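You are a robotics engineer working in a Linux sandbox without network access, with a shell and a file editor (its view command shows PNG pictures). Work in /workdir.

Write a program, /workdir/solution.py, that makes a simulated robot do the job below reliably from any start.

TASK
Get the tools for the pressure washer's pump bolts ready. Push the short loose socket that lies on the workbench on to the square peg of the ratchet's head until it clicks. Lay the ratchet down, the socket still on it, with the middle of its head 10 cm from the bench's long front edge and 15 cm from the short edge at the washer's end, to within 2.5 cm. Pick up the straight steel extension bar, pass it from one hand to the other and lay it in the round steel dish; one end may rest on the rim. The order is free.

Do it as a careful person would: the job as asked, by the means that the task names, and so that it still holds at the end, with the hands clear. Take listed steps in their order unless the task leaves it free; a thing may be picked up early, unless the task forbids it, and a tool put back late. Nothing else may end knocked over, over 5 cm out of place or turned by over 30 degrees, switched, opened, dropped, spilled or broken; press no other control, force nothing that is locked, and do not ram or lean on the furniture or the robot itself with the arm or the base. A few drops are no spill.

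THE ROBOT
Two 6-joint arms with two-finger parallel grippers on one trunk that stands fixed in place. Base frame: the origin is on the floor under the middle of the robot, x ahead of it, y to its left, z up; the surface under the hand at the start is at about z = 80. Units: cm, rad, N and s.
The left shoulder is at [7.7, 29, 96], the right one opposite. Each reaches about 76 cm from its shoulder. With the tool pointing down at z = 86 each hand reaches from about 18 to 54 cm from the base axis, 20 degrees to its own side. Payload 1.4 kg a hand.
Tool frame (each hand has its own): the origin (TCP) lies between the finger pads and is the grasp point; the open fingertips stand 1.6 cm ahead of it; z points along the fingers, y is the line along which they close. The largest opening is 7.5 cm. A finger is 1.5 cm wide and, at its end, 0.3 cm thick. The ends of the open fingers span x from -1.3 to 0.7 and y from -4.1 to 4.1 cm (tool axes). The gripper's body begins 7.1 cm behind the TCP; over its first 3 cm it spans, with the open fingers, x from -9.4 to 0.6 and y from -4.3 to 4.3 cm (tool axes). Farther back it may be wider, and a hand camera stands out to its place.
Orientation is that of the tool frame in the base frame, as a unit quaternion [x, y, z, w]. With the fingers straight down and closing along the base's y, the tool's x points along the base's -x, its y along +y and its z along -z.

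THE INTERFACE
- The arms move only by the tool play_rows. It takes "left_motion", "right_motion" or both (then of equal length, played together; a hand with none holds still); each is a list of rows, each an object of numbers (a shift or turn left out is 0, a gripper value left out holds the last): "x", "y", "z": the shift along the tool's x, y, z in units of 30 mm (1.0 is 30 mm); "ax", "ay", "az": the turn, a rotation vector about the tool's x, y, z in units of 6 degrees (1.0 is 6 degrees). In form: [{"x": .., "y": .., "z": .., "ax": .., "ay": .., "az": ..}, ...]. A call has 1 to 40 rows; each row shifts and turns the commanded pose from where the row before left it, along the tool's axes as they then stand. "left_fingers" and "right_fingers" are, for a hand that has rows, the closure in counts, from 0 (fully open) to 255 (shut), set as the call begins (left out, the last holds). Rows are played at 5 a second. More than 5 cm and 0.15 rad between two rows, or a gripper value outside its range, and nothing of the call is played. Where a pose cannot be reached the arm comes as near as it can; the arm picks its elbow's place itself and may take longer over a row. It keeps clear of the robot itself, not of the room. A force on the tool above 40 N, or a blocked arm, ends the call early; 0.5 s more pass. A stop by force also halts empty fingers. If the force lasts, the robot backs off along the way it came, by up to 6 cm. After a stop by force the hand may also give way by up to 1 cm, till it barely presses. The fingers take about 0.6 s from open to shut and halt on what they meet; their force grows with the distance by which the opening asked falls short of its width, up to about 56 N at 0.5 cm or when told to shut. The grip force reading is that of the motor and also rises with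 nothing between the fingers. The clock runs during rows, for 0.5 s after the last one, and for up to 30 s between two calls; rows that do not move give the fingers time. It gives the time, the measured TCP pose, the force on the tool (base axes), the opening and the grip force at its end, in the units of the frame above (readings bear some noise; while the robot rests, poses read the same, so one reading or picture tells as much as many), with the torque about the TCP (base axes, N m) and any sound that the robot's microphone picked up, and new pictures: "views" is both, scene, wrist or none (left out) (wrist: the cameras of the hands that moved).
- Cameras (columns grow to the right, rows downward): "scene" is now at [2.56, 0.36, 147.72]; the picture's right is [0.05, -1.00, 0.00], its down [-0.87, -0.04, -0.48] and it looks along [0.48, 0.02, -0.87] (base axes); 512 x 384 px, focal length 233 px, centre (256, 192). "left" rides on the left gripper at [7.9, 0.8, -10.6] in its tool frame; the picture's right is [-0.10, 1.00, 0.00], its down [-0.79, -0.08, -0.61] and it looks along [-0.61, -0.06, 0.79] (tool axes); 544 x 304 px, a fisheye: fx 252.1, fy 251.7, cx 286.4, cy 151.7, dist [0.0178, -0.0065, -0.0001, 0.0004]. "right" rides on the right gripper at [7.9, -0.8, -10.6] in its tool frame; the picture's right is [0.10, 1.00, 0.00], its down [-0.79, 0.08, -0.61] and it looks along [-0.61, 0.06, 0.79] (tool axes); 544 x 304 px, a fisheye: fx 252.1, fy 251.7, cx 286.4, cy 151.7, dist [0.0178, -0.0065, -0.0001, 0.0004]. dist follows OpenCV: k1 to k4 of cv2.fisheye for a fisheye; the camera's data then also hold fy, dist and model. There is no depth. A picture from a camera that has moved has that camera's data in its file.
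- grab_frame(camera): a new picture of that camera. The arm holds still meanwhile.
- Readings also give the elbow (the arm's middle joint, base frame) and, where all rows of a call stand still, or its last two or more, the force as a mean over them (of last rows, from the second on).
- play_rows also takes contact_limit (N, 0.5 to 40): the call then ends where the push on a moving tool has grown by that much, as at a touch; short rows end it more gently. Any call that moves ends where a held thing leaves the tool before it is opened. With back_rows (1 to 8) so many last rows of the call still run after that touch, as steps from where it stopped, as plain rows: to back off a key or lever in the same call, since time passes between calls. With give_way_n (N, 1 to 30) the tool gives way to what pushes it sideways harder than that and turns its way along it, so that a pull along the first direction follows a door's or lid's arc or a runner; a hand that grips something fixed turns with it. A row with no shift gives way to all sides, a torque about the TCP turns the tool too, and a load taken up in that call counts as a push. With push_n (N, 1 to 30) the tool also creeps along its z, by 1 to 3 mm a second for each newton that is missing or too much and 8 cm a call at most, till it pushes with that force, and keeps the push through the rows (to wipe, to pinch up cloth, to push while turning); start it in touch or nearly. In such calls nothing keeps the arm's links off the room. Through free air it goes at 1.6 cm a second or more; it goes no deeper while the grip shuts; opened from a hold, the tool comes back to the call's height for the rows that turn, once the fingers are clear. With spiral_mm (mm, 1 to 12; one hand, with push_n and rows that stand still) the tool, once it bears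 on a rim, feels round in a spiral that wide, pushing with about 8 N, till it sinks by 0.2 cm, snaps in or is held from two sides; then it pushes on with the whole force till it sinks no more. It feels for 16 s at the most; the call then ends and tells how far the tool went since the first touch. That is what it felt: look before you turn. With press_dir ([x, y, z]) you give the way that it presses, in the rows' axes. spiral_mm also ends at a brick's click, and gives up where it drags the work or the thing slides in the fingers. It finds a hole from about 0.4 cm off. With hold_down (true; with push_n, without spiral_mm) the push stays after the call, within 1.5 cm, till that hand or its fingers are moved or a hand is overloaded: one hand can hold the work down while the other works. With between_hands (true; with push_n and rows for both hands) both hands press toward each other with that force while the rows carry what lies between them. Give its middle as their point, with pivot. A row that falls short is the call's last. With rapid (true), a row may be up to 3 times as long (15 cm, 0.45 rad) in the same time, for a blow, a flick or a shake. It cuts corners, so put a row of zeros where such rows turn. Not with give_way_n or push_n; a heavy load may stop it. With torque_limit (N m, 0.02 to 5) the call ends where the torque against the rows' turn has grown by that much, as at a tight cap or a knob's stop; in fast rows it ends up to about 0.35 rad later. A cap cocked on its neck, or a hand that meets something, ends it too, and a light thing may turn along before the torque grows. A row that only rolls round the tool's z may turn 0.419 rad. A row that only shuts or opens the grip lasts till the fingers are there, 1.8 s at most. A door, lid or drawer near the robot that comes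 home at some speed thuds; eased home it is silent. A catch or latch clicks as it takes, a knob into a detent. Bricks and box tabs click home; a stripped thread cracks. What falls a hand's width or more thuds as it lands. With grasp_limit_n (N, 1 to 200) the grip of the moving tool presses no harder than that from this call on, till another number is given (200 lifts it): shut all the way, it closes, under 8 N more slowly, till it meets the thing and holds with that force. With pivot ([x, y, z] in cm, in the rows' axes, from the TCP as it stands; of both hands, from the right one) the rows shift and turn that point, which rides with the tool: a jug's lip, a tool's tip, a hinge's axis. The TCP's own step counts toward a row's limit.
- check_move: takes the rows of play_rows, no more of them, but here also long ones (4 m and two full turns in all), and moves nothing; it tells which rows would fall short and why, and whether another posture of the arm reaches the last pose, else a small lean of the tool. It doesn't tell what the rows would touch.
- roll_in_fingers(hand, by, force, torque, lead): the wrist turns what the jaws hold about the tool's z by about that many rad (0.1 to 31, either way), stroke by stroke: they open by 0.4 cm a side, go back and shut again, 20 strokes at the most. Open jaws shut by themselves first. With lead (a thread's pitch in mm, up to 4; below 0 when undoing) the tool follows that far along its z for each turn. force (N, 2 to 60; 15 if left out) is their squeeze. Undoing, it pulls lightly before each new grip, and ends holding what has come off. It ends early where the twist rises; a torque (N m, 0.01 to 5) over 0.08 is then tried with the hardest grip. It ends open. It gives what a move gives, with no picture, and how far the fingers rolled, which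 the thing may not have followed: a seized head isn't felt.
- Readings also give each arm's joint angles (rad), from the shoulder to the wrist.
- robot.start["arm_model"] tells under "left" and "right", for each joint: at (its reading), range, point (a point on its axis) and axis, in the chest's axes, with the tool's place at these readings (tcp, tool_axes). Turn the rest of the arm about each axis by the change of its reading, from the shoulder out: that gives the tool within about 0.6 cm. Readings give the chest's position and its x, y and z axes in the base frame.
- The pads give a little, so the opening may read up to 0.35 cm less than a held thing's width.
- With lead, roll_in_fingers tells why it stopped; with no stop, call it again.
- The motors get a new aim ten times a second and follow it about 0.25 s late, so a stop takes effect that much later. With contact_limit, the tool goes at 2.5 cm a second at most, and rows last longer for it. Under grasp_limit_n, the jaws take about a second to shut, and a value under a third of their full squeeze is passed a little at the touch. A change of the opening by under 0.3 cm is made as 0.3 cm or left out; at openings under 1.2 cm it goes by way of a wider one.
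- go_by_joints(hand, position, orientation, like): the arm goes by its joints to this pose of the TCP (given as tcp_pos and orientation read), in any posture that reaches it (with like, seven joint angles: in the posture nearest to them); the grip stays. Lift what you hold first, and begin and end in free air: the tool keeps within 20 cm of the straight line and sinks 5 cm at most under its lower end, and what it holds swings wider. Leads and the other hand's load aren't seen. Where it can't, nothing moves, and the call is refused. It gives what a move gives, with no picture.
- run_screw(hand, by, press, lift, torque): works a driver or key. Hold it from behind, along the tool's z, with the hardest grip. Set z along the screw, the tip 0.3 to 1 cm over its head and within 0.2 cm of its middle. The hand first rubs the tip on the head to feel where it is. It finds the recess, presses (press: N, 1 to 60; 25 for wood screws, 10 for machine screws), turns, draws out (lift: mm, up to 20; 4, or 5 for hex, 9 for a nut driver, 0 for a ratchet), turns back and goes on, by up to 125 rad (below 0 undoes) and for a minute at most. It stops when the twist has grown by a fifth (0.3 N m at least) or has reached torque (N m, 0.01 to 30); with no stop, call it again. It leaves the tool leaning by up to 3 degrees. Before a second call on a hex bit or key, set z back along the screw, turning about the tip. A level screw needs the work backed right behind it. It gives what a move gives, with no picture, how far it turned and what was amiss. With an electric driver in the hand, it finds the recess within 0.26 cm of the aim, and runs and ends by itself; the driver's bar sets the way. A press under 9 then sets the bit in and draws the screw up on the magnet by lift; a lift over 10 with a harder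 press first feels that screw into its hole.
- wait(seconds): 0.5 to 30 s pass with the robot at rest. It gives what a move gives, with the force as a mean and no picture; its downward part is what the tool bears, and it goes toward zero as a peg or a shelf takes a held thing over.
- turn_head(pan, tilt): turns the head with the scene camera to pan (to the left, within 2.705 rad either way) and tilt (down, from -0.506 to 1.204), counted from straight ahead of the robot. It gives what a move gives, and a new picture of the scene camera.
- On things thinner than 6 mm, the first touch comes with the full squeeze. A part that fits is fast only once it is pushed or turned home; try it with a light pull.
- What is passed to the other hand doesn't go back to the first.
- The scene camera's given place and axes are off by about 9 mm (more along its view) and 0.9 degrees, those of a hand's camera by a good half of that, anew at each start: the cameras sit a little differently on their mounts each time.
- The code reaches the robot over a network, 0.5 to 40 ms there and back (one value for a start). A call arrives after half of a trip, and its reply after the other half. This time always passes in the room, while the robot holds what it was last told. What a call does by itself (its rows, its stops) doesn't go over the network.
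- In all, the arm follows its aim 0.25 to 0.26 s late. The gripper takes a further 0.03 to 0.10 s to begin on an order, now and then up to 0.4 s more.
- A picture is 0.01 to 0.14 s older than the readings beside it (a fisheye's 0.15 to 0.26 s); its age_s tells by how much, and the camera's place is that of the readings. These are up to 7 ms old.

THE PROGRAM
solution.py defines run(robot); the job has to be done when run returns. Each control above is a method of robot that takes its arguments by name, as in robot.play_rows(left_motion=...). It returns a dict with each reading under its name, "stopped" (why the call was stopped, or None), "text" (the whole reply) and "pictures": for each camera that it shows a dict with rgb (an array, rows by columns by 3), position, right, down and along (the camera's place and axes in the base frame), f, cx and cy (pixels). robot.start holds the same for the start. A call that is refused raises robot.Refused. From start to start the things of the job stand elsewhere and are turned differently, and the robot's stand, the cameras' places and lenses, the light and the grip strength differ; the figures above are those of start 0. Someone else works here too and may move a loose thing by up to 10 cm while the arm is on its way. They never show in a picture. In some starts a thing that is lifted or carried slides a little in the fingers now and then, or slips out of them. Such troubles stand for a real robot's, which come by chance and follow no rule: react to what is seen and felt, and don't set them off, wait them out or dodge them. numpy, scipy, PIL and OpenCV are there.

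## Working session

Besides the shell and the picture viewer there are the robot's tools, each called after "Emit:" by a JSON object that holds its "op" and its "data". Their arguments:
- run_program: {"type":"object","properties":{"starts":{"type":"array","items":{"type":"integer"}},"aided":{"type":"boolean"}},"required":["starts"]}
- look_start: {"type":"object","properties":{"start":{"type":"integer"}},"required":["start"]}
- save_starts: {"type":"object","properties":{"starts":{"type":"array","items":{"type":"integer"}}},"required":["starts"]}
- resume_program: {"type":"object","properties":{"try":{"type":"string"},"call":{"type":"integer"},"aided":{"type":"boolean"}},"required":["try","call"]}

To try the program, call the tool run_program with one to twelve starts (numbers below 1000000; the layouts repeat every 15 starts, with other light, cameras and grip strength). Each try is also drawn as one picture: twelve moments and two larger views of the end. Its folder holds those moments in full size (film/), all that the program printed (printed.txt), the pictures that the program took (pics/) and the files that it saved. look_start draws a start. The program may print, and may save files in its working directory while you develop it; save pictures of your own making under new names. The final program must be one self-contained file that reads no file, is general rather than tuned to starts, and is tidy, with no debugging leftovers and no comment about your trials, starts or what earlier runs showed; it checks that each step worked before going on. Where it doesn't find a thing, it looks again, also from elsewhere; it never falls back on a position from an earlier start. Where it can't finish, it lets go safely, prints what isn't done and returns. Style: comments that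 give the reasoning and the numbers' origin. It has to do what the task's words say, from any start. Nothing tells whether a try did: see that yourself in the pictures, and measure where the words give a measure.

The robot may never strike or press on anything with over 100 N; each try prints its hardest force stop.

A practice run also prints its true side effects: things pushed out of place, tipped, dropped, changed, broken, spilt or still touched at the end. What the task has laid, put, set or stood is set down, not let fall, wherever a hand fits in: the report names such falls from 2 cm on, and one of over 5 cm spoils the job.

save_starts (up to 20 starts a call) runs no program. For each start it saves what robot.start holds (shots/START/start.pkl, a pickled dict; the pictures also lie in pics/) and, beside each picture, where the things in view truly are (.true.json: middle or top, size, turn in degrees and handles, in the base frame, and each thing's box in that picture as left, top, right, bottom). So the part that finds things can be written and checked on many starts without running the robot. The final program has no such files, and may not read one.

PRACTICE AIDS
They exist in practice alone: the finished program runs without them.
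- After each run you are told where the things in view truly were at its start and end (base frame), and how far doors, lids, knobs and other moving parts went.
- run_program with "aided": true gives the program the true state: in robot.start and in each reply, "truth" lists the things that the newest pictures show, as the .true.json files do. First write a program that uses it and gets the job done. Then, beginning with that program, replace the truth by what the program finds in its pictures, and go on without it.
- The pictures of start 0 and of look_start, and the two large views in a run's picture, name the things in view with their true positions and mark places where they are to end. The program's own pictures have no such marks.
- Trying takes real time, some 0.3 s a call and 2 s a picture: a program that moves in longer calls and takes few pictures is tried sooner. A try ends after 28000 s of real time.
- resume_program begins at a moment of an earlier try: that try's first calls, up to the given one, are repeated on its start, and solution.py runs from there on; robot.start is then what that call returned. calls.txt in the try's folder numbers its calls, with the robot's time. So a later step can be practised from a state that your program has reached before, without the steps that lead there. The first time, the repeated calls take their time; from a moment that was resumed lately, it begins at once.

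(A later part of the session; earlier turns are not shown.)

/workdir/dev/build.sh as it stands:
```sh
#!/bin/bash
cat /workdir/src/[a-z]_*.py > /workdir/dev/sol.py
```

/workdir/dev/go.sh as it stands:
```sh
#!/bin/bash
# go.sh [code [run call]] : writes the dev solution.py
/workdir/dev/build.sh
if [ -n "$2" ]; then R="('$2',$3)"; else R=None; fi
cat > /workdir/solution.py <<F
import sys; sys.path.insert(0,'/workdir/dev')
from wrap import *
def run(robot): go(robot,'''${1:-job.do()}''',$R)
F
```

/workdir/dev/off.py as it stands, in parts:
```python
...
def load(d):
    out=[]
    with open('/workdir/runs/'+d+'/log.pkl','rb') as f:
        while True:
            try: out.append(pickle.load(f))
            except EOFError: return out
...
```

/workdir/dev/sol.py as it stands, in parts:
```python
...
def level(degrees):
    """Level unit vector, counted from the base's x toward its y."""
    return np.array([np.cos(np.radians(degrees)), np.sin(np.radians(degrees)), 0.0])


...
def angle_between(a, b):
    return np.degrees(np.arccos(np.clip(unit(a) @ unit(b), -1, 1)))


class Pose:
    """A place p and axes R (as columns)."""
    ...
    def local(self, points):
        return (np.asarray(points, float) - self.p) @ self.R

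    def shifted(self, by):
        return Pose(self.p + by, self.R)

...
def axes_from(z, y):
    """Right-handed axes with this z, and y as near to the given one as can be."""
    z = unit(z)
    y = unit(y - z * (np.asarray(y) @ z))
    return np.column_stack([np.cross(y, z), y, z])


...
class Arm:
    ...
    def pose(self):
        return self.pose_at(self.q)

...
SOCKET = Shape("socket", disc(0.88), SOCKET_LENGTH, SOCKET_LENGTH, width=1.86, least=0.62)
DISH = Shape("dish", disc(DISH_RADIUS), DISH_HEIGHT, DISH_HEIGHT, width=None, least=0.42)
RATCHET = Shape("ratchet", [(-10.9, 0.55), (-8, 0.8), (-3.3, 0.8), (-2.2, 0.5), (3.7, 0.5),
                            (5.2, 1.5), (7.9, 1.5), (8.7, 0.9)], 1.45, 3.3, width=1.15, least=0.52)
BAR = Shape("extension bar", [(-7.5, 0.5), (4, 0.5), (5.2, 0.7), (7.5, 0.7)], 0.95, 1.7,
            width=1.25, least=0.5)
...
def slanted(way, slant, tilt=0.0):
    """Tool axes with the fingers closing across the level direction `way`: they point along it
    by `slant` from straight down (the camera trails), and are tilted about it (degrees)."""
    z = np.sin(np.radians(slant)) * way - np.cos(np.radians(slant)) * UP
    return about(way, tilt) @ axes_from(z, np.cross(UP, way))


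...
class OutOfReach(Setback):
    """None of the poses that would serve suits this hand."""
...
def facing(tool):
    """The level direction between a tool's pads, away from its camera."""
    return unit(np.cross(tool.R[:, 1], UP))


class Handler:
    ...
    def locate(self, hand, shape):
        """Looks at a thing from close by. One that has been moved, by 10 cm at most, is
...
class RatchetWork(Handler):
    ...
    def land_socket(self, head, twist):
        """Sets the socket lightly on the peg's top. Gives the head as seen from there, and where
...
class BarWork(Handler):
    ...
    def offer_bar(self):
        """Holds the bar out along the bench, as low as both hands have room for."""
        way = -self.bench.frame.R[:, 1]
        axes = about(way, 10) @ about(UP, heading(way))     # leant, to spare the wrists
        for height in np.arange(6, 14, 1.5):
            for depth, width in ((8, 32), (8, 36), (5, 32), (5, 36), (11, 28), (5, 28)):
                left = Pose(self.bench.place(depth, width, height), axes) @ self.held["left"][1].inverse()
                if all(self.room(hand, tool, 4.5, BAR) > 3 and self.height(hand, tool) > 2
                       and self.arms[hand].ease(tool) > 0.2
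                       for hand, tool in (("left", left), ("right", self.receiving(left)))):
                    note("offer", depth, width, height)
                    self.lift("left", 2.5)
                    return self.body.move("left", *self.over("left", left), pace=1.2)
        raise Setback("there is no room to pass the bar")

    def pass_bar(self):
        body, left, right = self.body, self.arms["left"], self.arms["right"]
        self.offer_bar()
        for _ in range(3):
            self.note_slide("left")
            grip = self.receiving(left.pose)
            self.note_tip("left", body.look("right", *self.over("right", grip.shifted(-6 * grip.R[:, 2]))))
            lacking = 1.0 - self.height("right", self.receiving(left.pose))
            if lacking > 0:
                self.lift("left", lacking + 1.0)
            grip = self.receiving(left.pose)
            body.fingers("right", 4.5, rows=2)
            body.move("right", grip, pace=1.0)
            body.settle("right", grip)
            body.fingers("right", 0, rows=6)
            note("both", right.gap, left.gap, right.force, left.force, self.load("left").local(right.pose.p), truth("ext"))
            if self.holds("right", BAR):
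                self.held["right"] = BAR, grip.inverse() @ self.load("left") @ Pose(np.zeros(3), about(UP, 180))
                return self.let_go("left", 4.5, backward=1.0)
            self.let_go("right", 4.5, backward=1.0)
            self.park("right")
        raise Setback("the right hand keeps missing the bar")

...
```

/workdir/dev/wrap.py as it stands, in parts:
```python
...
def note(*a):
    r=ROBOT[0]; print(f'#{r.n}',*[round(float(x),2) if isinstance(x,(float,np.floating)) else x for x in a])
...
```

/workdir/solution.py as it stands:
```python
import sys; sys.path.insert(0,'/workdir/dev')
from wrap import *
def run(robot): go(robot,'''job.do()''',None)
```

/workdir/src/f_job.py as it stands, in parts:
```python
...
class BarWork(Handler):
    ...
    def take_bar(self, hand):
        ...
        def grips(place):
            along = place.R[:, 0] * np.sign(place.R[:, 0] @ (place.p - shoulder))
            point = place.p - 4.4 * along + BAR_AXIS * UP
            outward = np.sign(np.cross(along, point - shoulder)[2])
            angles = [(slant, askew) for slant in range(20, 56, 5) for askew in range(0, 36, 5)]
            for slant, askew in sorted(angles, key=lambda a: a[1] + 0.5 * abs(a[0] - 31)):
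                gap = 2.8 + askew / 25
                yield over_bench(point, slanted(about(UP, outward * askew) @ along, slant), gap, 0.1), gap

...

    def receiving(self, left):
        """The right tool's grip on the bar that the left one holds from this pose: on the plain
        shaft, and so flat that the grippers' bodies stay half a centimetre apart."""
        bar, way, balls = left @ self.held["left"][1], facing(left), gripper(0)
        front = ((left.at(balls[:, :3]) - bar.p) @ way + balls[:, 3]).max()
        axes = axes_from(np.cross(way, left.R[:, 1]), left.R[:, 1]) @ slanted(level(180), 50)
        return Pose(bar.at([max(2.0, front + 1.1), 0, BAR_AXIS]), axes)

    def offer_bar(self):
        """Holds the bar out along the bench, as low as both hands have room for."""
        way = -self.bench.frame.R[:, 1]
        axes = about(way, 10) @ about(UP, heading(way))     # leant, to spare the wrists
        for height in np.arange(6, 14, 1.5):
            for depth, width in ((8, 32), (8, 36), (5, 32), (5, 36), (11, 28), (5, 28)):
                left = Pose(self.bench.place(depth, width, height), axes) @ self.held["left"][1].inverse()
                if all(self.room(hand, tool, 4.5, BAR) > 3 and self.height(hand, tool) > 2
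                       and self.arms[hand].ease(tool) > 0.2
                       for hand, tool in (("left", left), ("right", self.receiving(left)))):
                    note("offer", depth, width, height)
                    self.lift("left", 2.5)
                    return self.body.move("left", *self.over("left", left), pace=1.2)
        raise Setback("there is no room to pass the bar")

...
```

View /workdir/runs/035_start310/film.png

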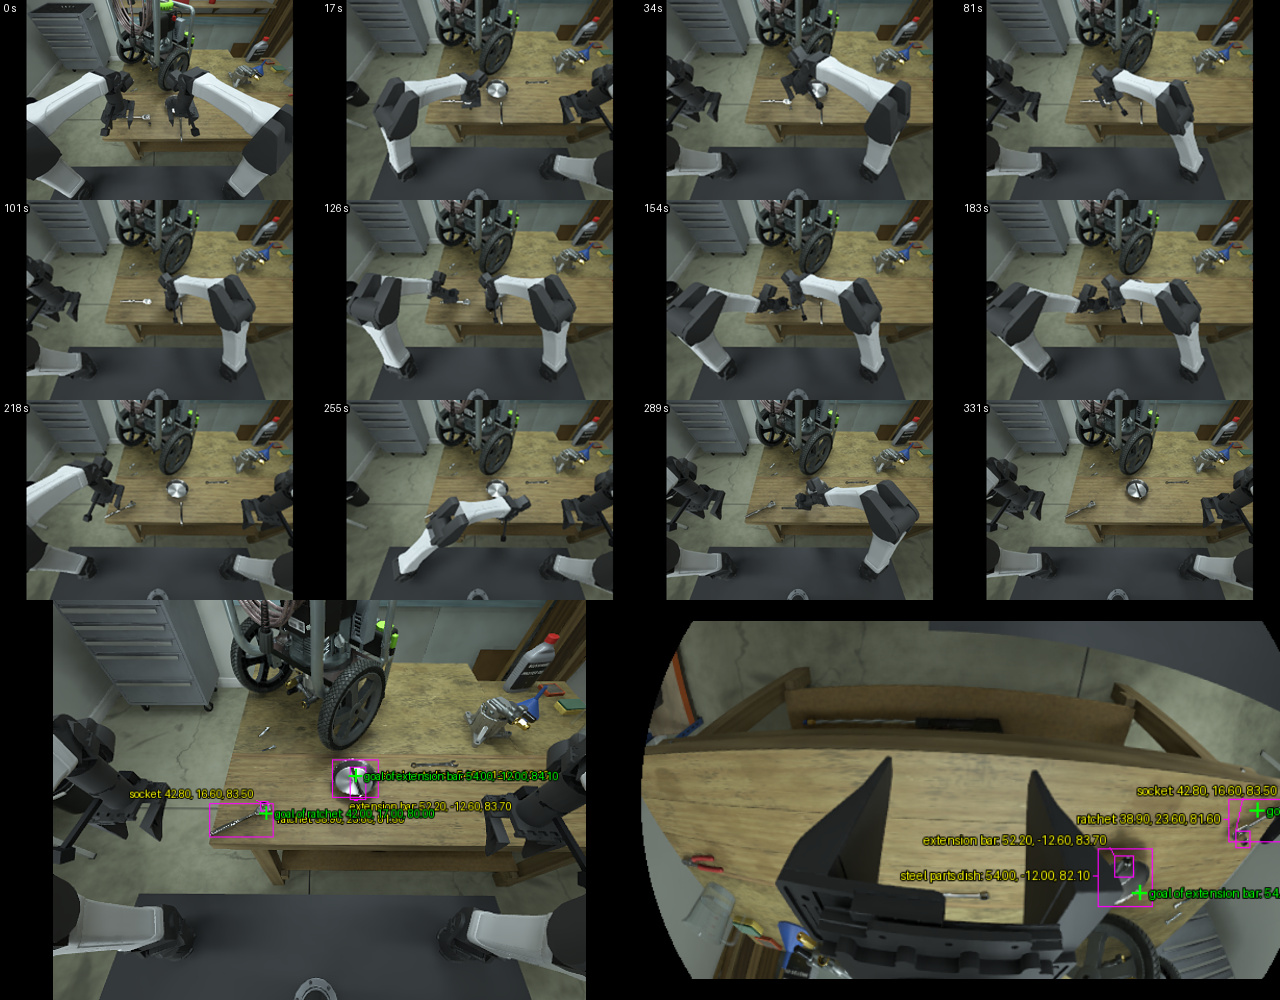

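```bash
cd /workdir; python3 - <<'E'
s=open('src/f_job.py').read()
a=s.index('    def receiving(self, left):'); b=s.index('    def offer_bar')
s=s[:a]+'''    def receiving(self, left):
        """The right tool's grip on the plain shaft of the bar that the left one holds from this
        pose. Their wide bodies stay apart if the tools are 6.4 cm and 88 degrees from each other."""
        bar, way = left @ self.held["left"][1], facing(left)
        slant = max(50, angle_between(left.R[:, 2], way) - 2)
        axes = axes_from(np.cross(way, left.R[:, 1]), left.R[:, 1]) @ slanted(level(180), slant)
        return Pose(bar.at([max(2.0, bar.local(left.p)[0] + 6.4), 0, BAR_AXIS]), axes)

'''+s[b:]
s=s.replace('for slant in range(20, 56, 5)','for slant in range(25, 56, 5)')
open('src/f_job.py','w').write(s)
E
ls runs/035_start312/ck* runs/035_start306/ck* runs/035_start310/ck*;  dev/go.sh "job.pass_bar(); job.park('left'); job.lay_bar(); print(job.bar_lies_in_dish())" 035_start312 89
```

```text
runs/035_start306/ck_107_lay_bar.pkl
runs/035_start306/ck_122_clear_hands.pkl
runs/035_start306/ck_16_fit_socket_on.pkl
runs/035_start306/ck_28_take_ratchet.pkl
runs/035_start306/ck_44_find_head.pkl
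runs/035_start306/ck_64_lay_ratchet.pkl
runs/035_start306/ck_78_fetch_bar.pkl
runs/035_start306/ck_91_pass_bar.pkl
runs/035_start310/ck_107_lay_bar.pkl
runs/035_start310/ck_122_clear_hands.pkl
runs/035_start310/ck_16_fit_socket_on.pkl
runs/035_start310/ck_27_take_ratchet.pkl
runs/035_start310/ck_44_find_head.pkl
runs/035_start310/ck_65_lay_ratchet.pkl
runs/035_start310/ck_79_fetch_bar.pkl
runs/035_start310/ck_90_pass_bar.pkl
runs/035_start312/ck_104_lay_bar.pkl
runs/035_start312/ck_119_clear_hands.pkl
runs/035_start312/ck_16_fit_socket_on.pkl
runs/035_start312/ck_28_take_ratchet.pkl
runs/035_start312/ck_44_find_head.pkl
runs/035_start312/ck_63_lay_ratchet.pkl
runs/035_start312/ck_77_fetch_bar.pkl
runs/035_start312/ck_89_pass_bar.pkl
```

Emit:
{"op": "resume_program", "data": {"try": "035_start312", "call": 89, "aided": true}}

```text
start 312: the program ran to its end; ended at 311 s after 27 calls; force stops 0; side effects: none; picture: runs/036_start312/film.png
truly, at the start (base frame, cm): ratchet middle [47.6, 10.6, 81.6], turned -90.0 degrees; workbench top [68.2, -42.4, 80.0], turned -90.0 degrees; extension bar middle [31.8, -13.8, 80.7], turned -91.0 degrees; steel parts dish middle [49.0, -12.0, 82.1], turned -90.0 degrees; socket middle [35.0, 5.0, 81.3], turned -90.0 degrees; pump bolt middle [64.5, 18.8, 80.6], turned -138.0 degrees; right washer wheel middle [68.5, -11.4, 95.3], turned to 0.0 degrees (shut 0.0, open 360.0); hose coupler middle [74.3, 14.6, 116.9], turned -135.0 degrees; pump bolt middle [73.2, 21.8, 80.6], turned 30.0 degrees
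truly, at the end (base frame, cm): ratchet middle [34.0, 23.4, 81.6], turned -61.0 degrees; workbench top [68.2, -42.4, 80.0], turned -90.0 degrees; extension bar middle [47.5, -12.1, 83.7], turned 120.0 degrees; steel parts dish middle [49.0, -12.0, 82.1], turned -90.0 degrees; socket middle [37.3, 16.0, 83.3], turned -60.0 degrees; spanner middle [57.5, -42.0, 80.4], turned -86.0 degrees
truly, parts that move: right washer wheel turns from 0 (shut) to 360 (open) degrees: 0 at the start, 0 to 0 on the way, 0 at the end; right engine lug slides from 0 (shut) to 0 (open) mm: 0 at the start, 0 to 0 on the way, 0 at the end; old pump inlet nut turns from 0 (shut) to 360 (open) degrees: -0 at the start, -0 to -0 on the way, -0 at the end; oil filler neck slides from 0 (shut) to 0 (open) mm: -0 at the start, -0 to -0 on the way, -0 at the end
```

```bash
cd /workdir; cat $(ls -td runs/* | head -1)/dev.txt | cut -c1-220
```

```text
#89 >>> pass_bar t 243.0
#89 offer 8 32 9.0
   [#93 grab_frame] taken
#93 bar slide left 11.3 -0.98
#94 bar tip left -0.63 0.67 [('exte', [34.1, 1.4, 89.2], -178.0, 91)]
#98 both 1.12 1.08 [-4.  -1.7  0.3] [ 1.4 -2.2 -0.3] [ 2.49 -0.21  0.75] [('exte', [34.3, 1.5, 89.2], -178.0, 91)]
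#102 >>> lay_bar t 277.1
   [#103 grab_frame] taken
#103 bar slide right 9.7 -0.45
#104 bar tip right -1.24 0.47 [('exte', [34.4, 1.5, 89.1], -178.0, 91)]
#105 locate dish [ 49.4  -11.24  80.  ] 0.0 0.75 []
#105 bar tip right 1.03 0.53 [('exte', [44.6, -12.7, 93.2], 154.0, 133)]
   [#106 check_move] every row is in reach
#106 dish goal [ 45.3  -11.85  84.14] 0.92 [ 0.95  0.2  -0.23]
#111 set down right [0.26 0.13 0.13] [ 0.3 -0.1  2.6]
#111 [('exte', [47.5, -12.1, 83.8], 118.0, 102), ('stee', [49.0, -12.0, 82.1], -90.0, 0)]
#115 locate dish [ 49.49 -11.2   80.  ] 0.0 0.6 []
#115 in dish 0.55 [('exte', [47.5, -12.1, 83.7], 120.0, 103), ('stee', [49.0, -12.0, 82.1], -90.0, 0)]
True
calls 116 real time 107 cpu 14
```

```bash
cd /workdir; sed -i 's/and self.height(hand, tool) > 2$/and self.height(hand, tool) > 1/; s/lacking = 1.0 - self.height("right", self.receiving(left.pose))/lacking = -self.height("right", self.receiving(left.pose))/; s/self.lift("left", lacking + 1.0)/self.lift("left", lacking + 1.5)/' src/f_job.py; grep -n "lacking\|height(hand, tool) > " src/f_job.py
cat > dev/faults.py <<'E'
import numpy as np, wrap, sol
from sol import *
def once(job,method,fn):
    orig=getattr(job,method); st={'n':0}
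    def w(*a,**k):
        if not st['n']: st['n']=1; fn()
        return orig(*a,**k)
    setattr(job,method,w)
def after_plays(job,n,fn):
    body=job.body; orig=body.play; st={'n':n}
    def w(*a,**k):
        if st['n']==0: st['n']=-1; del body.play; fn()
        st['n']-=1
        return orig(*a,**k)
    body.play=w
def drop(job,hand):
    def f():
        wrap.note('!!! DROP',hand); r=job.body.robot; g=job.arms[hand].gap+1.2
        r.play_rows(**{hand+'_motion':[{'x':0}]*6,hand+'_fingers':int(255*(1-g/7.5))})
        r.play_rows(**{hand+'_motion':[{'x':0}]*6,hand+'_fingers':255})
    return f
def loosen(job,hand,force=1.0,rows=6):
    def f():
        wrap.note('!!! LOOSEN',hand); r=job.body.robot
        r.play_rows(**{hand+'_motion':[{'x':0}]*rows,hand+'_fingers':255},grasp_limit_n=force)
        r.play_rows(**{hand+'_motion':[{'x':0}]*6,hand+'_fingers':255},grasp_limit_n=200)
    return f
def slip(job,method,n,hand): once(job,method,lambda:after_plays(job,n,drop(job,hand)))
def slide(job,method,n,hand,force): once(job,method,lambda:after_plays(job,n,loosen(job,hand,force)))
def fake(job,method,shape,by):
    def f(): wrap.note('!!! FAKE',shape.name,by); job.places[shape]=job.places[shape].shifted([*by,0])
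    once(job,method,f)
def misfit(job,times):
    orig=job.seek_hole; st={'n':0}
    def w(head,twist):
        if job.misfits<times:
            job.land_socket(head,twist); wrap.note('!!! MISFIT'); return None
        return orig(head,twist)
    job.seek_hole=w
def lay_off(job):
    orig=job.way_to_place; st={'n':0}
    def w(r):
        st['n']+=1
        return orig(r)+([3,-4,0] if st['n']==1 else 0)
    job.way_to_place=w
def too_far(job):
    orig=job.take_bar; st={'n':0}
    def w(hand):
        st['n']+=1
        if st['n']==1: job.locate('left',BAR); raise OutOfReach('fake')
        return orig(hand)
    job.take_bar=w
def unpatch_save():
    wrap.save=lambda job,name:None
def apply(job,k):
    unpatch_save()
    if k==0: slip(job,'hold_socket_aside',2,'right')
    if k==1: slip(job,'hold_head_ready',3,'left')
    if k==2: slip(job,'lay_ratchet',3,'left')
    if k==3: slip(job,'note_slide',0,'left')
    if k==4: slip(job,'lay_bar',1,'right')
    if k==5:
        fake(job,'take_socket',SOCKET,(5,-8)); fake(job,'take_ratchet',RATCHET,(-4,8)); fake(job,'fetch_bar',BAR,(3,9)); fake(job,'lay_bar',DISH,(-3,-9))
    if k==6: misfit(job,1)
    if k==7: misfit(job,2)
    if k==8: lay_off(job)
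    if k==9: too_far(job)
    if k==10: slide(job,'pass_bar',3,'left',1.5); slide(job,'lay_bar',0,'right',1.0)
    if k==11: slide(job,'hold_head_ready',2,'left',2.0); slide(job,'lay_ratchet',2,'left',2.0)
E
dev/go.sh "import faults,wrap; faults.apply(job,wrap.start_id()-400); job.do()"; cat solution.py
```

```text
264:                if all(self.room(hand, tool, 4.5, BAR) > 3 and self.height(hand, tool) > 1
279:            lacking = -self.height("right", self.receiving(left.pose))
280:            if lacking > 0:
281:                self.lift("left", lacking + 1.5)
import sys; sys.path.insert(0,'/workdir/dev')
from wrap import *
def run(robot): go(robot,'''import faults,wrap; faults.apply(job,wrap.start_id()-400); job.do()''',None)
```

Emit:
{"op": "run_program", "data": {"starts": [400,401,402,403,404,405,406,407,408,409,410,411], "aided": true}}

```text
start 400: the program ran to its end; ended at 530 s after 222 calls; force stops 0; side effects: none; picture: runs/037_start400/film.png
truly, at the start (base frame, cm): ratchet middle [45.2, 14.8, 81.6], turned -90.0 degrees; workbench top [73.2, -42.4, 80.0], turned -90.0 degrees; extension bar middle [36.8, -13.8, 80.7], turned -91.0 degrees; steel parts dish middle [54.0, -12.0, 82.1], turned -90.0 degrees; socket middle [40.0, 5.0, 81.3], turned -90.0 degrees
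truly, at the end (base frame, cm): ratchet middle [38.4, 23.7, 81.6], turned -61.0 degrees; workbench top [73.2, -42.4, 80.0], turned -90.0 degrees; extension bar middle [52.4, -12.4, 83.7], turned 120.0 degrees; steel parts dish middle [54.0, -12.0, 82.1], turned -90.0 degrees; socket middle [41.8, 16.4, 83.3], turned -60.0 degrees; spanner middle [62.5, -42.0, 80.4], turned -86.0 degrees
truly, parts that move: right washer wheel turns from 0 (shut) to 360 (open) degrees: 0 at the start, 0 to 0 on the way, 0 at the end; old pump inlet nut turns from 0 (shut) to 360 (open) degrees: -0 at the start, -0 to -0 on the way, -0 at the end

start 401: the program ran to its end; ended at 441 s after 176 calls; force stops 0; side effects: none; picture: runs/037_start401/film.png
truly, at the start (base frame, cm): ratchet middle [43.5, 3.9, 81.6], turned -90.0 degrees; workbench top [73.2, -47.4, 80.0], turned -90.0 degrees; extension bar middle [36.8, -18.8, 80.7], turned -91.0 degrees; steel parts dish middle [54.0, -17.0, 82.1], turned -90.0 degrees; socket middle [40.0, 0.0, 81.3], turned -90.0 degrees; pump bolt middle [69.5, 13.8, 80.6], turned -138.0 degrees; right washer wheel middle [73.5, -16.4, 95.3], turned to 0.0 degrees (shut 0.0, open 360.0)
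truly, at the end (base frame, cm): ratchet middle [39.0, 18.5, 81.6], turned -62.0 degrees; workbench top [73.2, -47.4, 80.0], turned -90.0 degrees; extension bar middle [52.5, -17.0, 83.7], turned 119.0 degrees; steel parts dish middle [54.0, -17.0, 82.1], turned -90.0 degrees; socket middle [42.3, 11.1, 83.3], turned -61.0 degrees; spanner middle [62.5, -47.0, 80.4], turned -86.0 degrees
truly, parts that move: right washer wheel turns from 0 (shut) to 360 (open) degrees: 0 at the start, 0 to 0 on the way, 0 at the end; old pump inlet nut turns from 0 (shut) to 360 (open) degrees: -0 at the start, -0 to -0 on the way, -0 at the end; oil filler neck slides from 0 (shut) to 0 (open) mm: -0 at the start, -0 to -0 on the way, -0 at the end

start 402: the program ran to its end; ended at 399 s after 145 calls; force stops 0; side effects: none; picture: runs/037_start402/film.png
truly, at the start (base frame, cm): ratchet middle [47.6, 10.6, 81.6], turned -90.0 degrees; workbench top [68.2, -42.4, 80.0], turned -90.0 degrees; extension bar middle [31.8, -13.8, 80.7], turned -91.0 degrees; steel parts dish middle [49.0, -12.0, 82.1], turned -90.0 degrees; socket middle [35.0, 5.0, 81.3], turned -90.0 degrees; pump bolt middle [64.5, 18.8, 80.6], turned -138.0 degrees; right washer wheel middle [68.5, -11.4, 95.3], turned to 0.0 degrees (shut 0.0, open 360.0)
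truly, at the end (base frame, cm): ratchet middle [33.9, 23.3, 81.6], turned -61.0 degrees; workbench top [68.2, -42.4, 80.0], turned -90.0 degrees; extension bar middle [47.3, -12.1, 83.7], turned 120.0 degrees; steel parts dish middle [49.0, -12.0, 82.1], turned -90.0 degrees; socket middle [37.3, 15.9, 83.3], turned -60.0 degrees; spanner middle [57.5, -42.0, 80.4], turned -86.0 degrees
truly, parts that move: right washer wheel turns from 0 (shut) to 360 (open) degrees: 0 at the start, 0 to 0 on the way, 0 at the end; old pump inlet nut turns from 0 (shut) to 360 (open) degrees: -0 at the start, -0 to -0 on the way, -0 at the end; right engine lug slides from 0 (shut) to 0 (open) mm: 0 at the start, 0 to 0 on the way, 0 at the end

start 403: the program ran to its end; ended at 412 s after 151 calls; force stops 0; side effects: none; picture: runs/037_start403/film.png
truly, at the start (base frame, cm): ratchet middle [51.5, 0.2, 81.6], turned -90.0 degrees; workbench top [78.2, -52.4, 80.0], turned -90.0 degrees; extension bar middle [41.8, -23.8, 80.7], turned -91.0 degrees; steel parts dish middle [59.0, -22.0, 82.1], turned -90.0 degrees; socket middle [45.0, -5.0, 81.3], turned -90.0 degrees
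truly, at the end (base frame, cm): ratchet middle [43.0, 13.5, 81.6], turned -61.0 degrees; workbench top [78.2, -52.4, 80.0], turned -90.0 degrees; extension bar middle [57.6, -21.9, 83.6], turned -84.0 degrees; steel parts dish middle [59.0, -22.0, 82.1], turned -90.0 degrees; socket middle [46.4, 6.1, 83.3], turned -61.0 degrees
truly, parts that move: right washer wheel turns from 0 (shut) to 360 (open) degrees: 0 at the start, 0 to 0 on the way, 0 at the end; old pump inlet nut turns from 0 (shut) to 360 (open) degrees: -0 at the start, -0 to -0 on the way, -0 at the end; right engine lug slides from 0 (shut) to 0 (open) mm: 0 at the start, 0 to 0 on the way, 0 at the end

start 404: the program ran to its end; ended at 398 s after 154 calls; force stops 0; side effects: none; picture: runs/037_start404/film.png
truly, at the start (base frame, cm): ratchet middle [51.2, 8.6, 81.6], turned -90.0 degrees; workbench top [73.2, -47.4, 80.0], turned -90.0 degrees; extension bar middle [36.8, -18.8, 80.7], turned -91.0 degrees; steel parts dish middle [54.0, -17.0, 82.1], turned -90.0 degrees; socket middle [40.0, 0.0, 81.3], turned -90.0 degrees; right washer wheel middle [73.5, -16.4, 95.3], turned to 0.0 degrees (shut 0.0, open 360.0); pump bolt middle [69.5, 13.8, 80.6], turned -138.0 degrees
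truly, at the end (base frame, cm): ratchet middle [38.4, 18.4, 81.6], turned -61.0 degrees; workbench top [73.2, -47.4, 80.0], turned -90.0 degrees; extension bar middle [52.4, -17.1, 83.7], turned 121.0 degrees; steel parts dish middle [54.0, -17.0, 82.1], turned -90.0 degrees; socket middle [41.8, 11.0, 83.3], turned -60.0 degrees; spanner middle [62.5, -47.0, 80.4], turned -86.0 degrees
truly, parts that move: right washer wheel turns from 0 (shut) to 360 (open) degrees: 0 at the start, 0 to 0 on the way, 0 at the end; old pump inlet nut turns from 0 (shut) to 360 (open) degrees: -0 at the start, -0 to -0 on the way, -0 at the end; right engine lug slides from 0 (shut) to 0 (open) mm: 0 at the start, 0 to 0 on the way, 0 at the end; oil filler neck slides from 0 (shut) to 0 (open) mm: -0 at the start, -0 to -0 on the way, -0 at the end

start 405: the program ran to its end; ended at 333 s after 137 calls; force stops 0; side effects: none; picture: runs/037_start405/film.png
truly, at the start (base frame, cm): ratchet middle [46.1, 7.4, 81.6], turned -90.0 degrees; workbench top [68.2, -47.4, 80.0], turned -90.0 degrees; extension bar middle [31.8, -18.8, 80.7], turned -91.0 degrees; steel parts dish middle [49.0, -17.0, 82.1], turned -90.0 degrees; socket middle [35.0, 0.0, 81.3], turned -90.0 degrees; pump bolt middle [64.5, 13.8, 80.6], turned -138.0 degrees; right washer wheel middle [68.5, -16.4, 95.3], turned to 0.0 degrees (shut 0.0, open 360.0)
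truly, at the end (base frame, cm): ratchet middle [33.7, 18.4, 81.6], turned -62.0 degrees; workbench top [68.2, -47.4, 80.0], turned -90.0 degrees; extension bar middle [47.5, -17.0, 83.7], turned 118.0 degrees; steel parts dish middle [49.0, -17.0, 82.1], turned -90.0 degrees; socket middle [36.9, 10.9, 83.3], turned -61.0 degrees; spanner middle [57.5, -47.0, 80.4], turned -86.0 degrees
truly, parts that move: right washer wheel turns from 0 (shut) to 360 (open) degrees: 0 at the start, 0 to 0 on the way, 0 at the end; right engine lug slides from 0 (shut) to 0 (open) mm: 0 at the start, 0 to 0 on the way, 0 at the end; old pump inlet nut turns from 0 (shut) to 360 (open) degrees: -0 at the start, -0 to -0 on the way, -0 at the end; oil filler neck slides from 0 (shut) to 0 (open) mm: -0 at the start, -0 to -0 on the way, -0 at the end

start 406: the program ran to its end; ended at 513 s after 207 calls; force stops 0; side effects: none; picture: runs/037_start406/film.png
truly, at the start (base frame, cm): ratchet middle [47.8, 12.6, 81.6], turned -90.0 degrees; workbench top [73.2, -42.3, 80.0], turned -90.0 degrees; extension bar middle [36.9, -13.8, 80.7], turned -91.0 degrees; steel parts dish middle [54.0, -12.0, 82.1], turned -90.0 degrees; socket middle [40.0, 5.0, 81.3], turned -90.0 degrees
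truly, at the end (base frame, cm): ratchet middle [38.4, 23.8, 81.6], turned -61.0 degrees; workbench top [73.2, -42.3, 80.0], turned -90.0 degrees; extension bar middle [51.8, -12.0, 83.6], turned -169.0 degrees; steel parts dish middle [54.0, -12.0, 82.1], turned -90.0 degrees; socket middle [41.8, 16.4, 83.3], turned -60.0 degrees; spanner middle [62.5, -42.0, 80.4], turned -86.0 degrees
truly, parts that move: right washer wheel turns from 0 (shut) to 360 (open) degrees: 0 at the start, 0 to 0 on the way, 0 at the end; old pump inlet nut turns from 0 (shut) to 360 (open) degrees: -0 at the start, -0 to -0 on the way, -0 at the end; right engine lug slides from 0 (shut) to 0 (open) mm: 0 at the start, 0 to 0 on the way, 0 at the end

start 407: the program ran to its end; ended at 1927 s after 914 calls; force stops 0; side effects: none; picture: runs/037_start407/film.png
truly, at the start (base frame, cm): ratchet middle [48.3, 4.9, 81.6], turned -90.0 degrees; workbench top [73.2, -47.4, 80.0], turned -90.0 degrees; extension bar middle [36.8, -18.8, 80.7], turned -91.0 degrees; steel parts dish middle [54.0, -17.0, 82.1], turned -90.0 degrees; socket middle [40.0, 0.0, 81.3], turned -90.0 degrees; right washer wheel middle [73.5, -16.4, 95.3], turned to 0.0 degrees (shut 0.0, open 360.0); pump bolt middle [69.5, 13.8, 80.6], turned -138.0 degrees
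truly, at the end (base frame, cm): ratchet middle [40.0, 9.3, 81.6], turned -79.0 degrees; workbench top [73.2, -47.4, 80.0], turned -90.0 degrees; extension bar middle [53.5, -23.5, 83.7], turned 115.0 degrees; steel parts dish middle [54.8, -23.8, 82.1], turned -90.0 degrees; socket middle [41.2, -12.2, 81.3], turned 112.0 degrees; spanner middle [62.5, -47.0, 80.4], turned -86.0 degrees
truly, parts that move: right washer wheel turns from 0 (shut) to 360 (open) degrees: 0 at the start, 0 to 0 on the way, 0 at the end; right engine lug slides from 0 (shut) to 0 (open) mm: 0 at the start, 0 to 0 on the way, 0 at the end; old pump inlet nut turns from 0 (shut) to 360 (open) degrees: -0 at the start, -0 to -0 on the way, -0 at the end

start 408: the program ran to its end; ended at 430 s after 158 calls; force stops 0; side effects: none; picture: runs/037_start408/film.png
truly, at the start (base frame, cm): ratchet middle [52.5, -0.6, 81.6], turned -90.0 degrees; workbench top [78.2, -52.4, 80.0], turned -90.0 degrees; extension bar middle [41.8, -23.8, 80.7], turned -91.0 degrees; steel parts dish middle [59.0, -22.0, 82.1], turned -90.0 degrees; socket middle [45.0, -5.0, 81.3], turned -90.0 degrees
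truly, at the end (base frame, cm): ratchet middle [43.1, 13.3, 81.6], turned -61.0 degrees; workbench top [78.2, -52.4, 80.0], turned -90.0 degrees; extension bar middle [57.6, -21.9, 83.7], turned 114.0 degrees; steel parts dish middle [59.0, -22.0, 82.1], turned -90.0 degrees; socket middle [46.4, 5.9, 83.3], turned -61.0 degrees
truly, parts that move: right washer wheel turns from 0 (shut) to 360 (open) degrees: 0 at the start, 0 to 0 on the way, 0 at the end; right engine lug slides from 0 (shut) to 0 (open) mm: 0 at the start, 0 to 0 on the way, 0 at the end; old pump inlet nut turns from 0 (shut) to 360 (open) degrees: -0 at the start, -0 to -0 on the way, -0 at the end

start 409: the program ran to its end; ended at 380 s after 145 calls; force stops 0; side effects: none; picture: runs/037_start409/film.png
truly, at the start (base frame, cm): ratchet middle [52.2, 7.4, 81.6], turned -90.0 degrees; workbench top [73.2, -47.4, 80.0], turned -90.0 degrees; extension bar middle [36.8, -18.8, 80.7], turned -91.0 degrees; steel parts dish middle [54.0, -17.0, 82.1], turned -90.0 degrees; socket middle [40.0, 0.0, 81.3], turned -90.0 degrees; pump bolt middle [69.5, 13.8, 80.6], turned -138.0 degrees; right washer wheel middle [73.5, -16.4, 95.3], turned to 0.0 degrees (shut 0.0, open 360.0)
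truly, at the end (base frame, cm): ratchet middle [38.8, 18.7, 81.6], turned -61.0 degrees; workbench top [73.2, -47.4, 80.0], turned -90.0 degrees; extension bar middle [51.9, -17.0, 83.6], turned -172.0 degrees; steel parts dish middle [54.0, -17.0, 82.1], turned -90.0 degrees; socket middle [42.2, 11.3, 83.3], turned -60.0 degrees; spanner middle [62.5, -47.0, 80.4], turned -86.0 degrees
truly, parts that move: right washer wheel turns from 0 (shut) to 360 (open) degrees: 0 at the start, 0 to 0 on the way, 0 at the end; old pump inlet nut turns from 0 (shut) to 360 (open) degrees: -0 at the start, -0 to -0 on the way, -0 at the end; right engine lug slides from 0 (shut) to 0 (open) mm: 0 at the start, 0 to 0 on the way, 0 at the end

start 410: the program ran to its end; ended at 321 s after 124 calls; force stops 0; side effects: none; picture: runs/037_start410/film.png
truly, at the start (base frame, cm): ratchet middle [46.3, 4.4, 81.6], turned -90.0 degrees; workbench top [73.2, -52.4, 80.0], turned -90.0 degrees; extension bar middle [36.8, -23.8, 80.7], turned -91.0 degrees; steel parts dish middle [54.0, -22.0, 82.1], turned -90.0 degrees; socket middle [40.0, -5.0, 81.3], turned -90.0 degrees; pump bolt middle [69.5, 8.8, 80.6], turned -138.0 degrees
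truly, at the end (base frame, cm): ratchet middle [38.3, 13.4, 81.6], turned -61.0 degrees; workbench top [73.2, -52.4, 80.0], turned -90.0 degrees; extension bar middle [51.3, -22.2, 83.7], turned -177.0 degrees; steel parts dish middle [54.0, -22.0, 82.1], turned -90.0 degrees; socket middle [41.7, 6.0, 83.3], turned -60.0 degrees
truly, parts that move: right washer wheel turns from 0 (shut) to 360 (open) degrees: 0 at the start, 0 to 0 on the way, 0 at the end; old pump inlet nut turns from 0 (shut) to 360 (open) degrees: -0 at the start, -0 to -0 on the way, -0 at the end

start 411: the program ran to its end; ended at 324 s after 120 calls; force stops 0; side effects: none; picture: runs/037_start411/film.png
truly, at the start (base frame, cm): ratchet middle [44.9, 9.5, 81.6], turned -90.0 degrees; workbench top [68.2, -42.4, 80.0], turned -90.0 degrees; extension bar middle [31.8, -13.8, 80.7], turned -91.0 degrees; steel parts dish middle [49.0, -12.0, 82.1], turned -90.0 degrees; socket middle [35.0, 5.0, 81.3], turned -90.0 degrees; right washer wheel middle [68.5, -11.4, 95.3], turned to 0.0 degrees (shut 0.0, open 360.0)
truly, at the end (base frame, cm): ratchet middle [33.8, 23.2, 81.6], turned -61.0 degrees; workbench top [68.2, -42.4, 80.0], turned -90.0 degrees; extension bar middle [47.7, -12.2, 83.7], turned 120.0 degrees; steel parts dish middle [49.0, -12.0, 82.1], turned -90.0 degrees; socket middle [37.1, 15.8, 83.3], turned -60.0 degrees; spanner middle [57.5, -42.0, 80.4], turned -86.0 degrees
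truly, parts that move: right washer wheel turns from 0 (shut) to 360 (open) degrees: 0 at the start, 0 to 0 on the way, 0 at the end; old pump inlet nut turns from 0 (shut) to 360 (open) degrees: -0 at the start, -0 to -0 on the way, -0 at the end; right engine lug slides from 0 (shut) to 0 (open) mm: 0 at the start, 0 to 0 on the way, 0 at the end
```

```bash
cd /workdir; grep -v "check_move\|^#[0-9]* slide\|grab_frame" runs/037_start407/dev.txt | cut -c1-200 | sed -n 1,140p
```

```text
#16 calibrated [[53, 104, 171, 237, 266, 258], [278, 286, 292, 256, 317, 192]] 0.25
#16 stock dish [ 52.86 -18.76  80.  ] 0.0 0.35
#16 stock ratchet [48.    2.31 80.  ] -92.5 0.72
#16 stock extension bar [ 36.19 -20.1   80.  ] -6.25 0.7
#16 stock socket [39.46 -1.22 80.  ] 0.0 0.83
#16 >>> fit_socket_on t 45.9
#17 locate socket [39.44 -1.22 80.  ] 0.0 0.84 [('sock', [40.0, 0.0, 81.3], -90.0, 0)]
#19 last look socket rise 3.0 shift [0.02 0.04 0.  ] 0.8 [('sock', [40.0, 0.0, 81.3], -90.0, 0)]
#23 grasped 1.87 [-0.02  0.06  0.1 ] [('sock', [40.1, 0.2, 81.4], -90.0, 0)]
#24 socket in hand [-0.01 -0.    2.47] [-0.12  0.    2.47] 0.83
#24 carry right rise 1.5
#26 >>> take_ratchet t 98.8
#27 locate ratchet [48.    2.26 80.  ] -92.13 0.71 [('ratc', [48.3, 4.9, 81.6], -90.0, 23)]
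#29 last look ratchet rise 3.0 shift [-0.09  0.    0.  ] 0.7 [('ratc', [48.3, 4.9, 81.6], -90.0, 23)]
#34 grasped 1.16 [ 0.05  0.01 -0.03] [('ratc', [48.2, 4.9, 81.6], -91.0, 20)]
#34 carry left rise 1.5
#43 set down left [ 0.93 -0.82 -0.03] [ 1.6 -0.6  6.5]
#43 >>> find_head t 135.0
   [#46 play_rows] right hand out of reach, approached as far as the arm can: row 10 (row 10: the arm would meet the other arm; short by 0.5 cm and 0.035 rad)
#48 head [39.77 -5.42 82.72] 15.28 [(array([39.85, -5.13, 82.15]), np.float32(1.4), np.float64(14.0)), (array([39.84, -5.12, 82.15]), np.float32(1.4), np.float64(12.7))] -79.77 [('ratc', [39.1, 4.0, 8
#52 socket in hand [-0.12  0.    2.47] [-0.13  0.    2.47] 0.87
#53 landed -0.01 [39.77 -5.15 82.13] lag [0.09 0.08 0.38]
#53 !!! MISFIT
#53 >>> find_head t 155.6
   [#56 play_rows] right hand out of reach, approached as far as the arm can: row 5 (row 5: the arm would meet the other arm; short by 0.3 cm and 0.07 rad)
#58 head [39.84 -5.13 82.13] 14.01 [(array([39.82, -5.17, 82.15]), np.float32(1.43), np.float64(13.4)), (array([39.82, -5.17, 82.15]), np.float32(1.43), np.float64(12.0))] -79.76 [('ratc', [39.1, 4.0,
#62 socket in hand [-0.13  0.    2.47] [-0.14  0.    2.47] 0.88
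#63 landed -0.08 [39.84 -5.12 82.15] lag [-0.29  0.24  0.68]
#63 !!! MISFIT
#63 >>> find_head t 175.1
   [#66 play_rows] right hand out of reach, approached as far as the arm can: row 5 (row 5: the arm would meet the other arm; short by 0.2 cm and 0.052 rad)
#68 head [39.8  -5.15 82.11] 13.45 [(array([39.8 , -5.2 , 82.15]), np.float32(1.47), np.float64(12.7)), (array([39.8 , -5.2 , 82.15]), np.float32(1.47), np.float64(12.9))] -79.86 [('ratc', [39.1, 4.0,
#70 socket in hand [-0.14  0.    2.47] [-0.13 -0.    2.47] 0.85
#71 landed -0.06 [39.88 -5.33 82.16] lag [0.1  0.01 0.04]
#71 !!! MISFIT
#71 >>> find_head t 192.1
   [#74 play_rows] right hand out of reach, approached as far as the arm can: row 7 (row 7: the arm would meet the other arm; short by 0.2 cm and 0.07 rad)
#76 head [39.82 -5.22 82.17] 12.98 [(array([39.87, -5.29, 82.15]), np.float32(1.47), np.float64(12.6)), (array([39.87, -5.29, 82.15]), np.float32(1.47), np.float64(13.3))] -80.06 [('ratc', [39.1, 3.9,
#80 socket in hand [-0.13 -0.    2.47] [-0.15 -0.    2.47] 0.88
#81 landed -0.05 [39.88 -5.23 82.15] lag [-0.18  0.43  0.84]
#81 !!! MISFIT
Setback: the socket does not go on to the peg.
#81 >>> clear_hands t 212.7
#82 carry right rise 3.0
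#89 set down right [ 0.08  0.   -0.06] [1.1 2.3 5.4]
#94 carry left rise 1.5
#101 set down left [ 0.41 -0.24  0.05] [-0.5  1.   4.3]
#105 >>> look_round t 250.8
#114 stock dish [ 53.4  -25.72  80.  ] 0.0 0.64
#114 stock ratchet [39.96  6.83 80.  ] -81.63 0.77
#114 stock extension bar [ 36.07 -20.13  80.  ] -7.12 0.63
#114 stock socket [ 40.22 -13.42  80.  ] 0.0 0.76
#114 >>> fit_socket_on t 283.0
#115 locate socket [ 40.26 -13.46  80.  ] 0.0 0.85 [('sock', [41.3, -12.1, 81.3], -90.0, 0)]
#117 last look socket rise 3.0 shift [-0.06  0.07  0.  ] 0.8 [('sock', [41.3, -12.1, 81.3], -90.0, 0)]
#121 grasped 1.87 [-0.08 -0.01 -0.03] [('sock', [41.2, -12.0, 81.4], -90.0, 0)]
#122 socket in hand [-0.08  0.    2.35] [0.04 0.   2.35] 0.77
#122 carry right rise 1.5
#125 >>> take_ratchet t 315.1
#126 locate ratchet [39.96  6.91 80.  ] -81.38 0.74 [('ratc', [39.8, 9.2, 81.6], -80.0, 23)]
#128 last look ratchet rise 3.0 shift [-0.08 -0.01  0.  ] 0.7 [('ratc', [39.8, 9.2, 81.6], -80.0, 23)]
#133 grasped 1.16 [0.04 0.03 0.05] [('ratc', [39.9, 9.3, 81.6], -80.0, 20)]
#133 carry left rise 1.5
#141 set down left [ 1.12 -0.94  0.06] [-0.3  0.3  5. ]
#141 >>> find_head t 346.0
   [#144 play_rows] right hand out of reach, approached as far as the arm can: row 10 (row 10: the arm would meet the other arm; short by 0.5 cm and 0.035 rad)
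#146 head [39.91 -5.55 82.81] 15.78 [(array([39.9 , -5.34, 82.15]), np.float32(1.43), np.float64(15.6)), (array([39.9 , -5.34, 82.15]), np.float32(1.43), np.float64(15.6))] -80.04 [('ratc', [39.2, 3.9
#150 socket in hand [0.04 0.   2.35] [ 0.03 -0.    2.35] 0.9
#151 landed -0.03 [40.01 -5.3  82.18] lag [-0.06  0.23  0.66]
#151 !!! MISFIT
#151 >>> find_head t 364.5
   [#154 play_rows] right hand out of reach, approached as far as the arm can: row 5 (row 5: the arm would meet the other arm; short by 0.2 cm and 0.052 rad)
#156 head [39.91 -5.34 82.15] 15.64 [(array([39.94, -5.37, 82.15]), np.float32(1.47), np.float64(14.5)), (array([39.95, -5.36, 82.15]), np.float32(1.47), np.float64(16.3))] -79.96 [('ratc', [39.2, 3.9
#160 socket in hand [ 0.03 -0.    2.35] [ 0.01 -0.    2.35] 0.9
#161 landed -0.13 [39.93 -5.28 82.15] lag [-0.09  0.62  1.02]
#161 !!! MISFIT
#161 >>> find_head t 383.1
   [#164 play_rows] right hand out of reach, approached as far as the arm can: row 5 (row 5: the arm would meet the other arm; short by 0.2 cm and 0.07 rad)
#166 head [39.92 -5.34 82.11] 16.27 [(array([39.9 , -5.38, 82.15]), np.float32(1.46), np.float64(12.3)), (array([39.9 , -5.38, 82.15]), np.float32(1.46), np.float64(12.2))] -80.01 [('ratc', [39.2, 3.8
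#169 socket in hand [ 0.01 -0.    2.35] [ 0.03 -0.    2.35] 0.87
#170 landed -0.12 [39.92 -5.52 82.15] lag [-0.03  0.1   0.4 ]
#170 !!! MISFIT
#170 >>> find_head t 400.6
   [#173 play_rows] right hand out of reach, approached as far as the arm can: row 8 (row 8: the arm would meet the other arm; short by 0.1 cm and 0.052 rad)
#175 head [39.93 -5.41 82.19] 12.49 [(array([39.93, -5.41, 82.15]), np.float32(1.47), np.float64(15.9)), (array([39.93, -5.41, 82.15]), np.float32(1.47), np.float64(16.1))] -80.16 [('ratc', [39.2, 3.8
#177 socket in hand [ 0.03 -0.    2.35] [0.02 0.   2.35] 0.88
#178 landed -0.07 [39.95 -5.4  82.16] lag [0.   0.07 0.2 ]
#178 !!! MISFIT
Setback: the socket does not go on to the peg.
#178 >>> clear_hands t 417.2
#179 carry right rise 3.0
#186 set down right [ 0.1   0.05 -0.08] [3.3 2.7 6.5]
#191 carry left rise 1.5
#197 set down left [ 0.51 -0.27 -0.04] [-0.4 -0.7  1.6]
#201 >>> look_round t 456.0
#210 stock dish [ 53.26 -25.87  80.  ] 0.0 0.66
#210 stock ratchet [40.09  6.71 80.  ] -81.38 0.72
#210 stock extension bar [ 36.08 -20.31  80.  ] -7.12 0.71
#210 stock socket [ 40.16 -13.66  80.  ] 0.0 0.81
#210 >>> fit_socket_on t 486.7
#211 locate socket [ 40.2  -13.62  80.  ] 0.0 0.86 [('sock', [41.2, -12.1, 81.3], -91.0, 0)]
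#213 last look socket rise 3.0 shift [0.   0.02 0.  ] 0.8 [('sock', [41.2, -12.1, 81.3], -91.0, 0)]
#218 grasped 1.8 [-0.15  0.06 -0.1 ] [('sock', [41.2, -12.1, 81.4], -91.0, 0)]
#219 socket in hand [-0.12 -0.    2.37] [0.07 0.   2.37] 0.74
#219 carry right rise 1.5
#222 >>> take_ratchet t 517.3
#223 locate ratchet [40.11  6.79 80.  ] -80.88 0.75 [('ratc', [40.0, 9.2, 81.6], -79.0, 23)]
#225 last look ratchet rise 3.0 shift [-0.08 -0.01  0.  ] 0.7 [('ratc', [40.0, 9.2, 81.6], -79.0, 23)]
#230 grasped 1.16 [ 0.02 -0.05 -0.11] [('ratc', [40.0, 9.2, 81.6], -80.0, 20)]
#230 carry left rise 1.5
#238 set down left [ 1.22 -0.93  0.07] [ 1.3 -0.2  6. ]
#238 >>> find_head t 548.7
   [#241 play_rows] right hand out of reach, approached as far as the arm can: row 7 (row 7: the arm would meet the other arm; short by 0.8 cm and 0.017 rad)
#243 head [40.04 -5.53 82.77] 15.59 [(array([40.04, -5.22, 82.15]), np.float32(1.37), np.float64(12.8)), (array([40.06, -5.22, 82.15]), np.float32(1.37), np.float64(15.4))] -79.77 [('ratc', [39.3, 3.9
#246 socket in hand [0.07 0.   2.37] [ 0.21 -0.    2.37] 0.89
#247 landed 0.11 [40.08 -5.15 82.16] lag [ 0.16 -0.01  0.07]
#252 push 10 0.48 [-6.6 -5.4 11.3] [('ratc', [39.3, 3.9, 81.6], -79.0, 13), ('sock', [40.4, -4.3, 84.5], -100.0, 12)]
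#253 >>> find_head t 581.1
   [#256 play_rows] right hand out of reach, approached as far as the arm can: row 6 (row 6: the arm would meet the other arm; short by 0.2 cm and 0.07 rad)
#258 head [40.03 -5.25 82.16] 15.47 [(array([40.08, -5.3 , 82.15]), np.float32(1.45), np.float64(13.2)), (array([40.08, -5.3 , 82.15]), np.float32(1.45), np.float64(13.1))] -79.91 [('ratc', [39.3, 3.9
#260 socket in hand [ 0.21 -0.    2.37] [-0.1  -0.    2.37] 0.83
#261 landed -0.15 [40.1  -5.4  82.15] lag [-0.04  0.11  0.27]
#268 push 10 0.23 [-6.6 -5.3 11.5] [('ratc', [39.3, 3.9, 81.6], -78.0, 13), ('sock', [40.4, -4.2, 84.5], -100.0, 12)]
#269 >>> find_head t 618.7
   [#272 play_rows] right hand out of reach, approached as far as the arm can: row 5 (row 5: the arm would meet the other arm; short by 0.2 cm and 0.07 rad)
#274 head [40.15 -5.35 82.22] 13.42 [(array([40.1 , -5.3 , 82.15]), np.float32(1.47), np.float64(12.7)), (array([40.11, -5.31, 82.15]), np.float32(1.47), np.float64(12.4))] -79.94 [('ratc', [39.3, 3.9
#278 socket in hand [-0.1  -0.    2.37] [ 0.22 -0.    2.37] 0.77
#279 landed 0.13 [40.11 -5.38 82.15] lag [0.04 0.31 0.5 ]
#303 >>> find_head t 684.9
   [#306 play_rows] right hand out of reach, approached as far as the arm can: row 7 (row 7: the arm would meet the other arm; short by 0.2 cm and 0.07 rad)
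#308 head [40.15 -5.33 82.16] 12.76 [(array([40.15, -5.4 , 82.15]), np.float32(1.47), np.float64(11.6)), (array([40.15, -5.4 , 82.15]), np.float32(1.47), np.float64(11.6))] -79.92 [('ratc', [39.4, 3.8
#312 socket in hand [ 0.22 -0.    2.37] [0.37 0.   2.37] 0.72
#313 landed 0.27 [40.11 -5.28 82.15] lag [-0.17  0.02  0.56]
#321 push 10 0.13 [-5.8 -3.5 11. ] [('ratc', [39.4, 3.8, 81.6], -78.0, 13), ('sock', [40.5, -4.3, 84.6], -92.0, 6)]
Setback: the socket does not go on to the peg.
#322 >>> clear_hands t 725.6
#323 carry right rise 3.0
#330 set down right [0.03 0.02 0.25] [3.5 1.7 8. ]
#335 carry left rise 1.5
#341 set down left [ 0.34 -0.2  -0.09] [-0.5  0.4  1.8]
```

```bash
cd /workdir/dev; cat > t_moved.py <<'E'
from off import *
import sys
for run in sys.argv[1:]:
    L=load(run); last={}
    for i,(nm,k,r) in enumerate(L):
        for t in r.get('truth',[]):
            if t['name'].startswith('steel'):
                if t['name'] in last and np.linalg.norm(np.subtract(t['centre'],last[t['name']][1]))>0.3: print(run,t['name'],last[t['name']],'->',i,t['centre'],r.get('clock'))
                last[t['name']]=(i,t['centre'],r.get('clock'))
E
python3 t_moved.py 037_start407; cat ../runs/037_start407/printed.txt | tail; ls ../runs/037_start407; grep -n "dish" ../runs/037_start407/dev.txt | cut -c1-200
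```

```text
037_start407 steel parts dish (12, [54.0, -17.0, 82.1], 34.0) -> 13 [54.8, -23.8, 82.1] 37.0
calls.txt
dev.txt
film
film.png
log.pkl
pics
printed.txt
solution.py
2:#16 stock dish [ 52.86 -18.76  80.  ] 0.0 0.35
54:#114 stock dish [ 53.4  -25.72  80.  ] 0.0 0.64
106:#210 stock dish [ 53.26 -25.87  80.  ] 0.0 0.66
198:#354 stock dish [ 53.24 -25.74  80.  ] 0.0 0.66
302:#511 stock dish [ 53.44 -25.66  80.  ] 0.0 0.64
432:#696 stock dish [ 53.29 -25.8   80.  ] 0.0 0.66
591:#903 locate dish [ 52.98 -26.    80.  ] 0.0 0.71 []
594:#904 dish goal [ 48.81 -25.94  84.15] 0.85 [ 0.97  0.04 -0.23]
597:#913 locate dish [ 53.2  -26.04  80.  ] 0.0 0.66 []
598:#913 in dish 0.77 [('exte', [53.5, -23.5, 83.7], 115.0, 103), ('stee', [54.8, -23.8, 82.1], -90.0, 0)]
```

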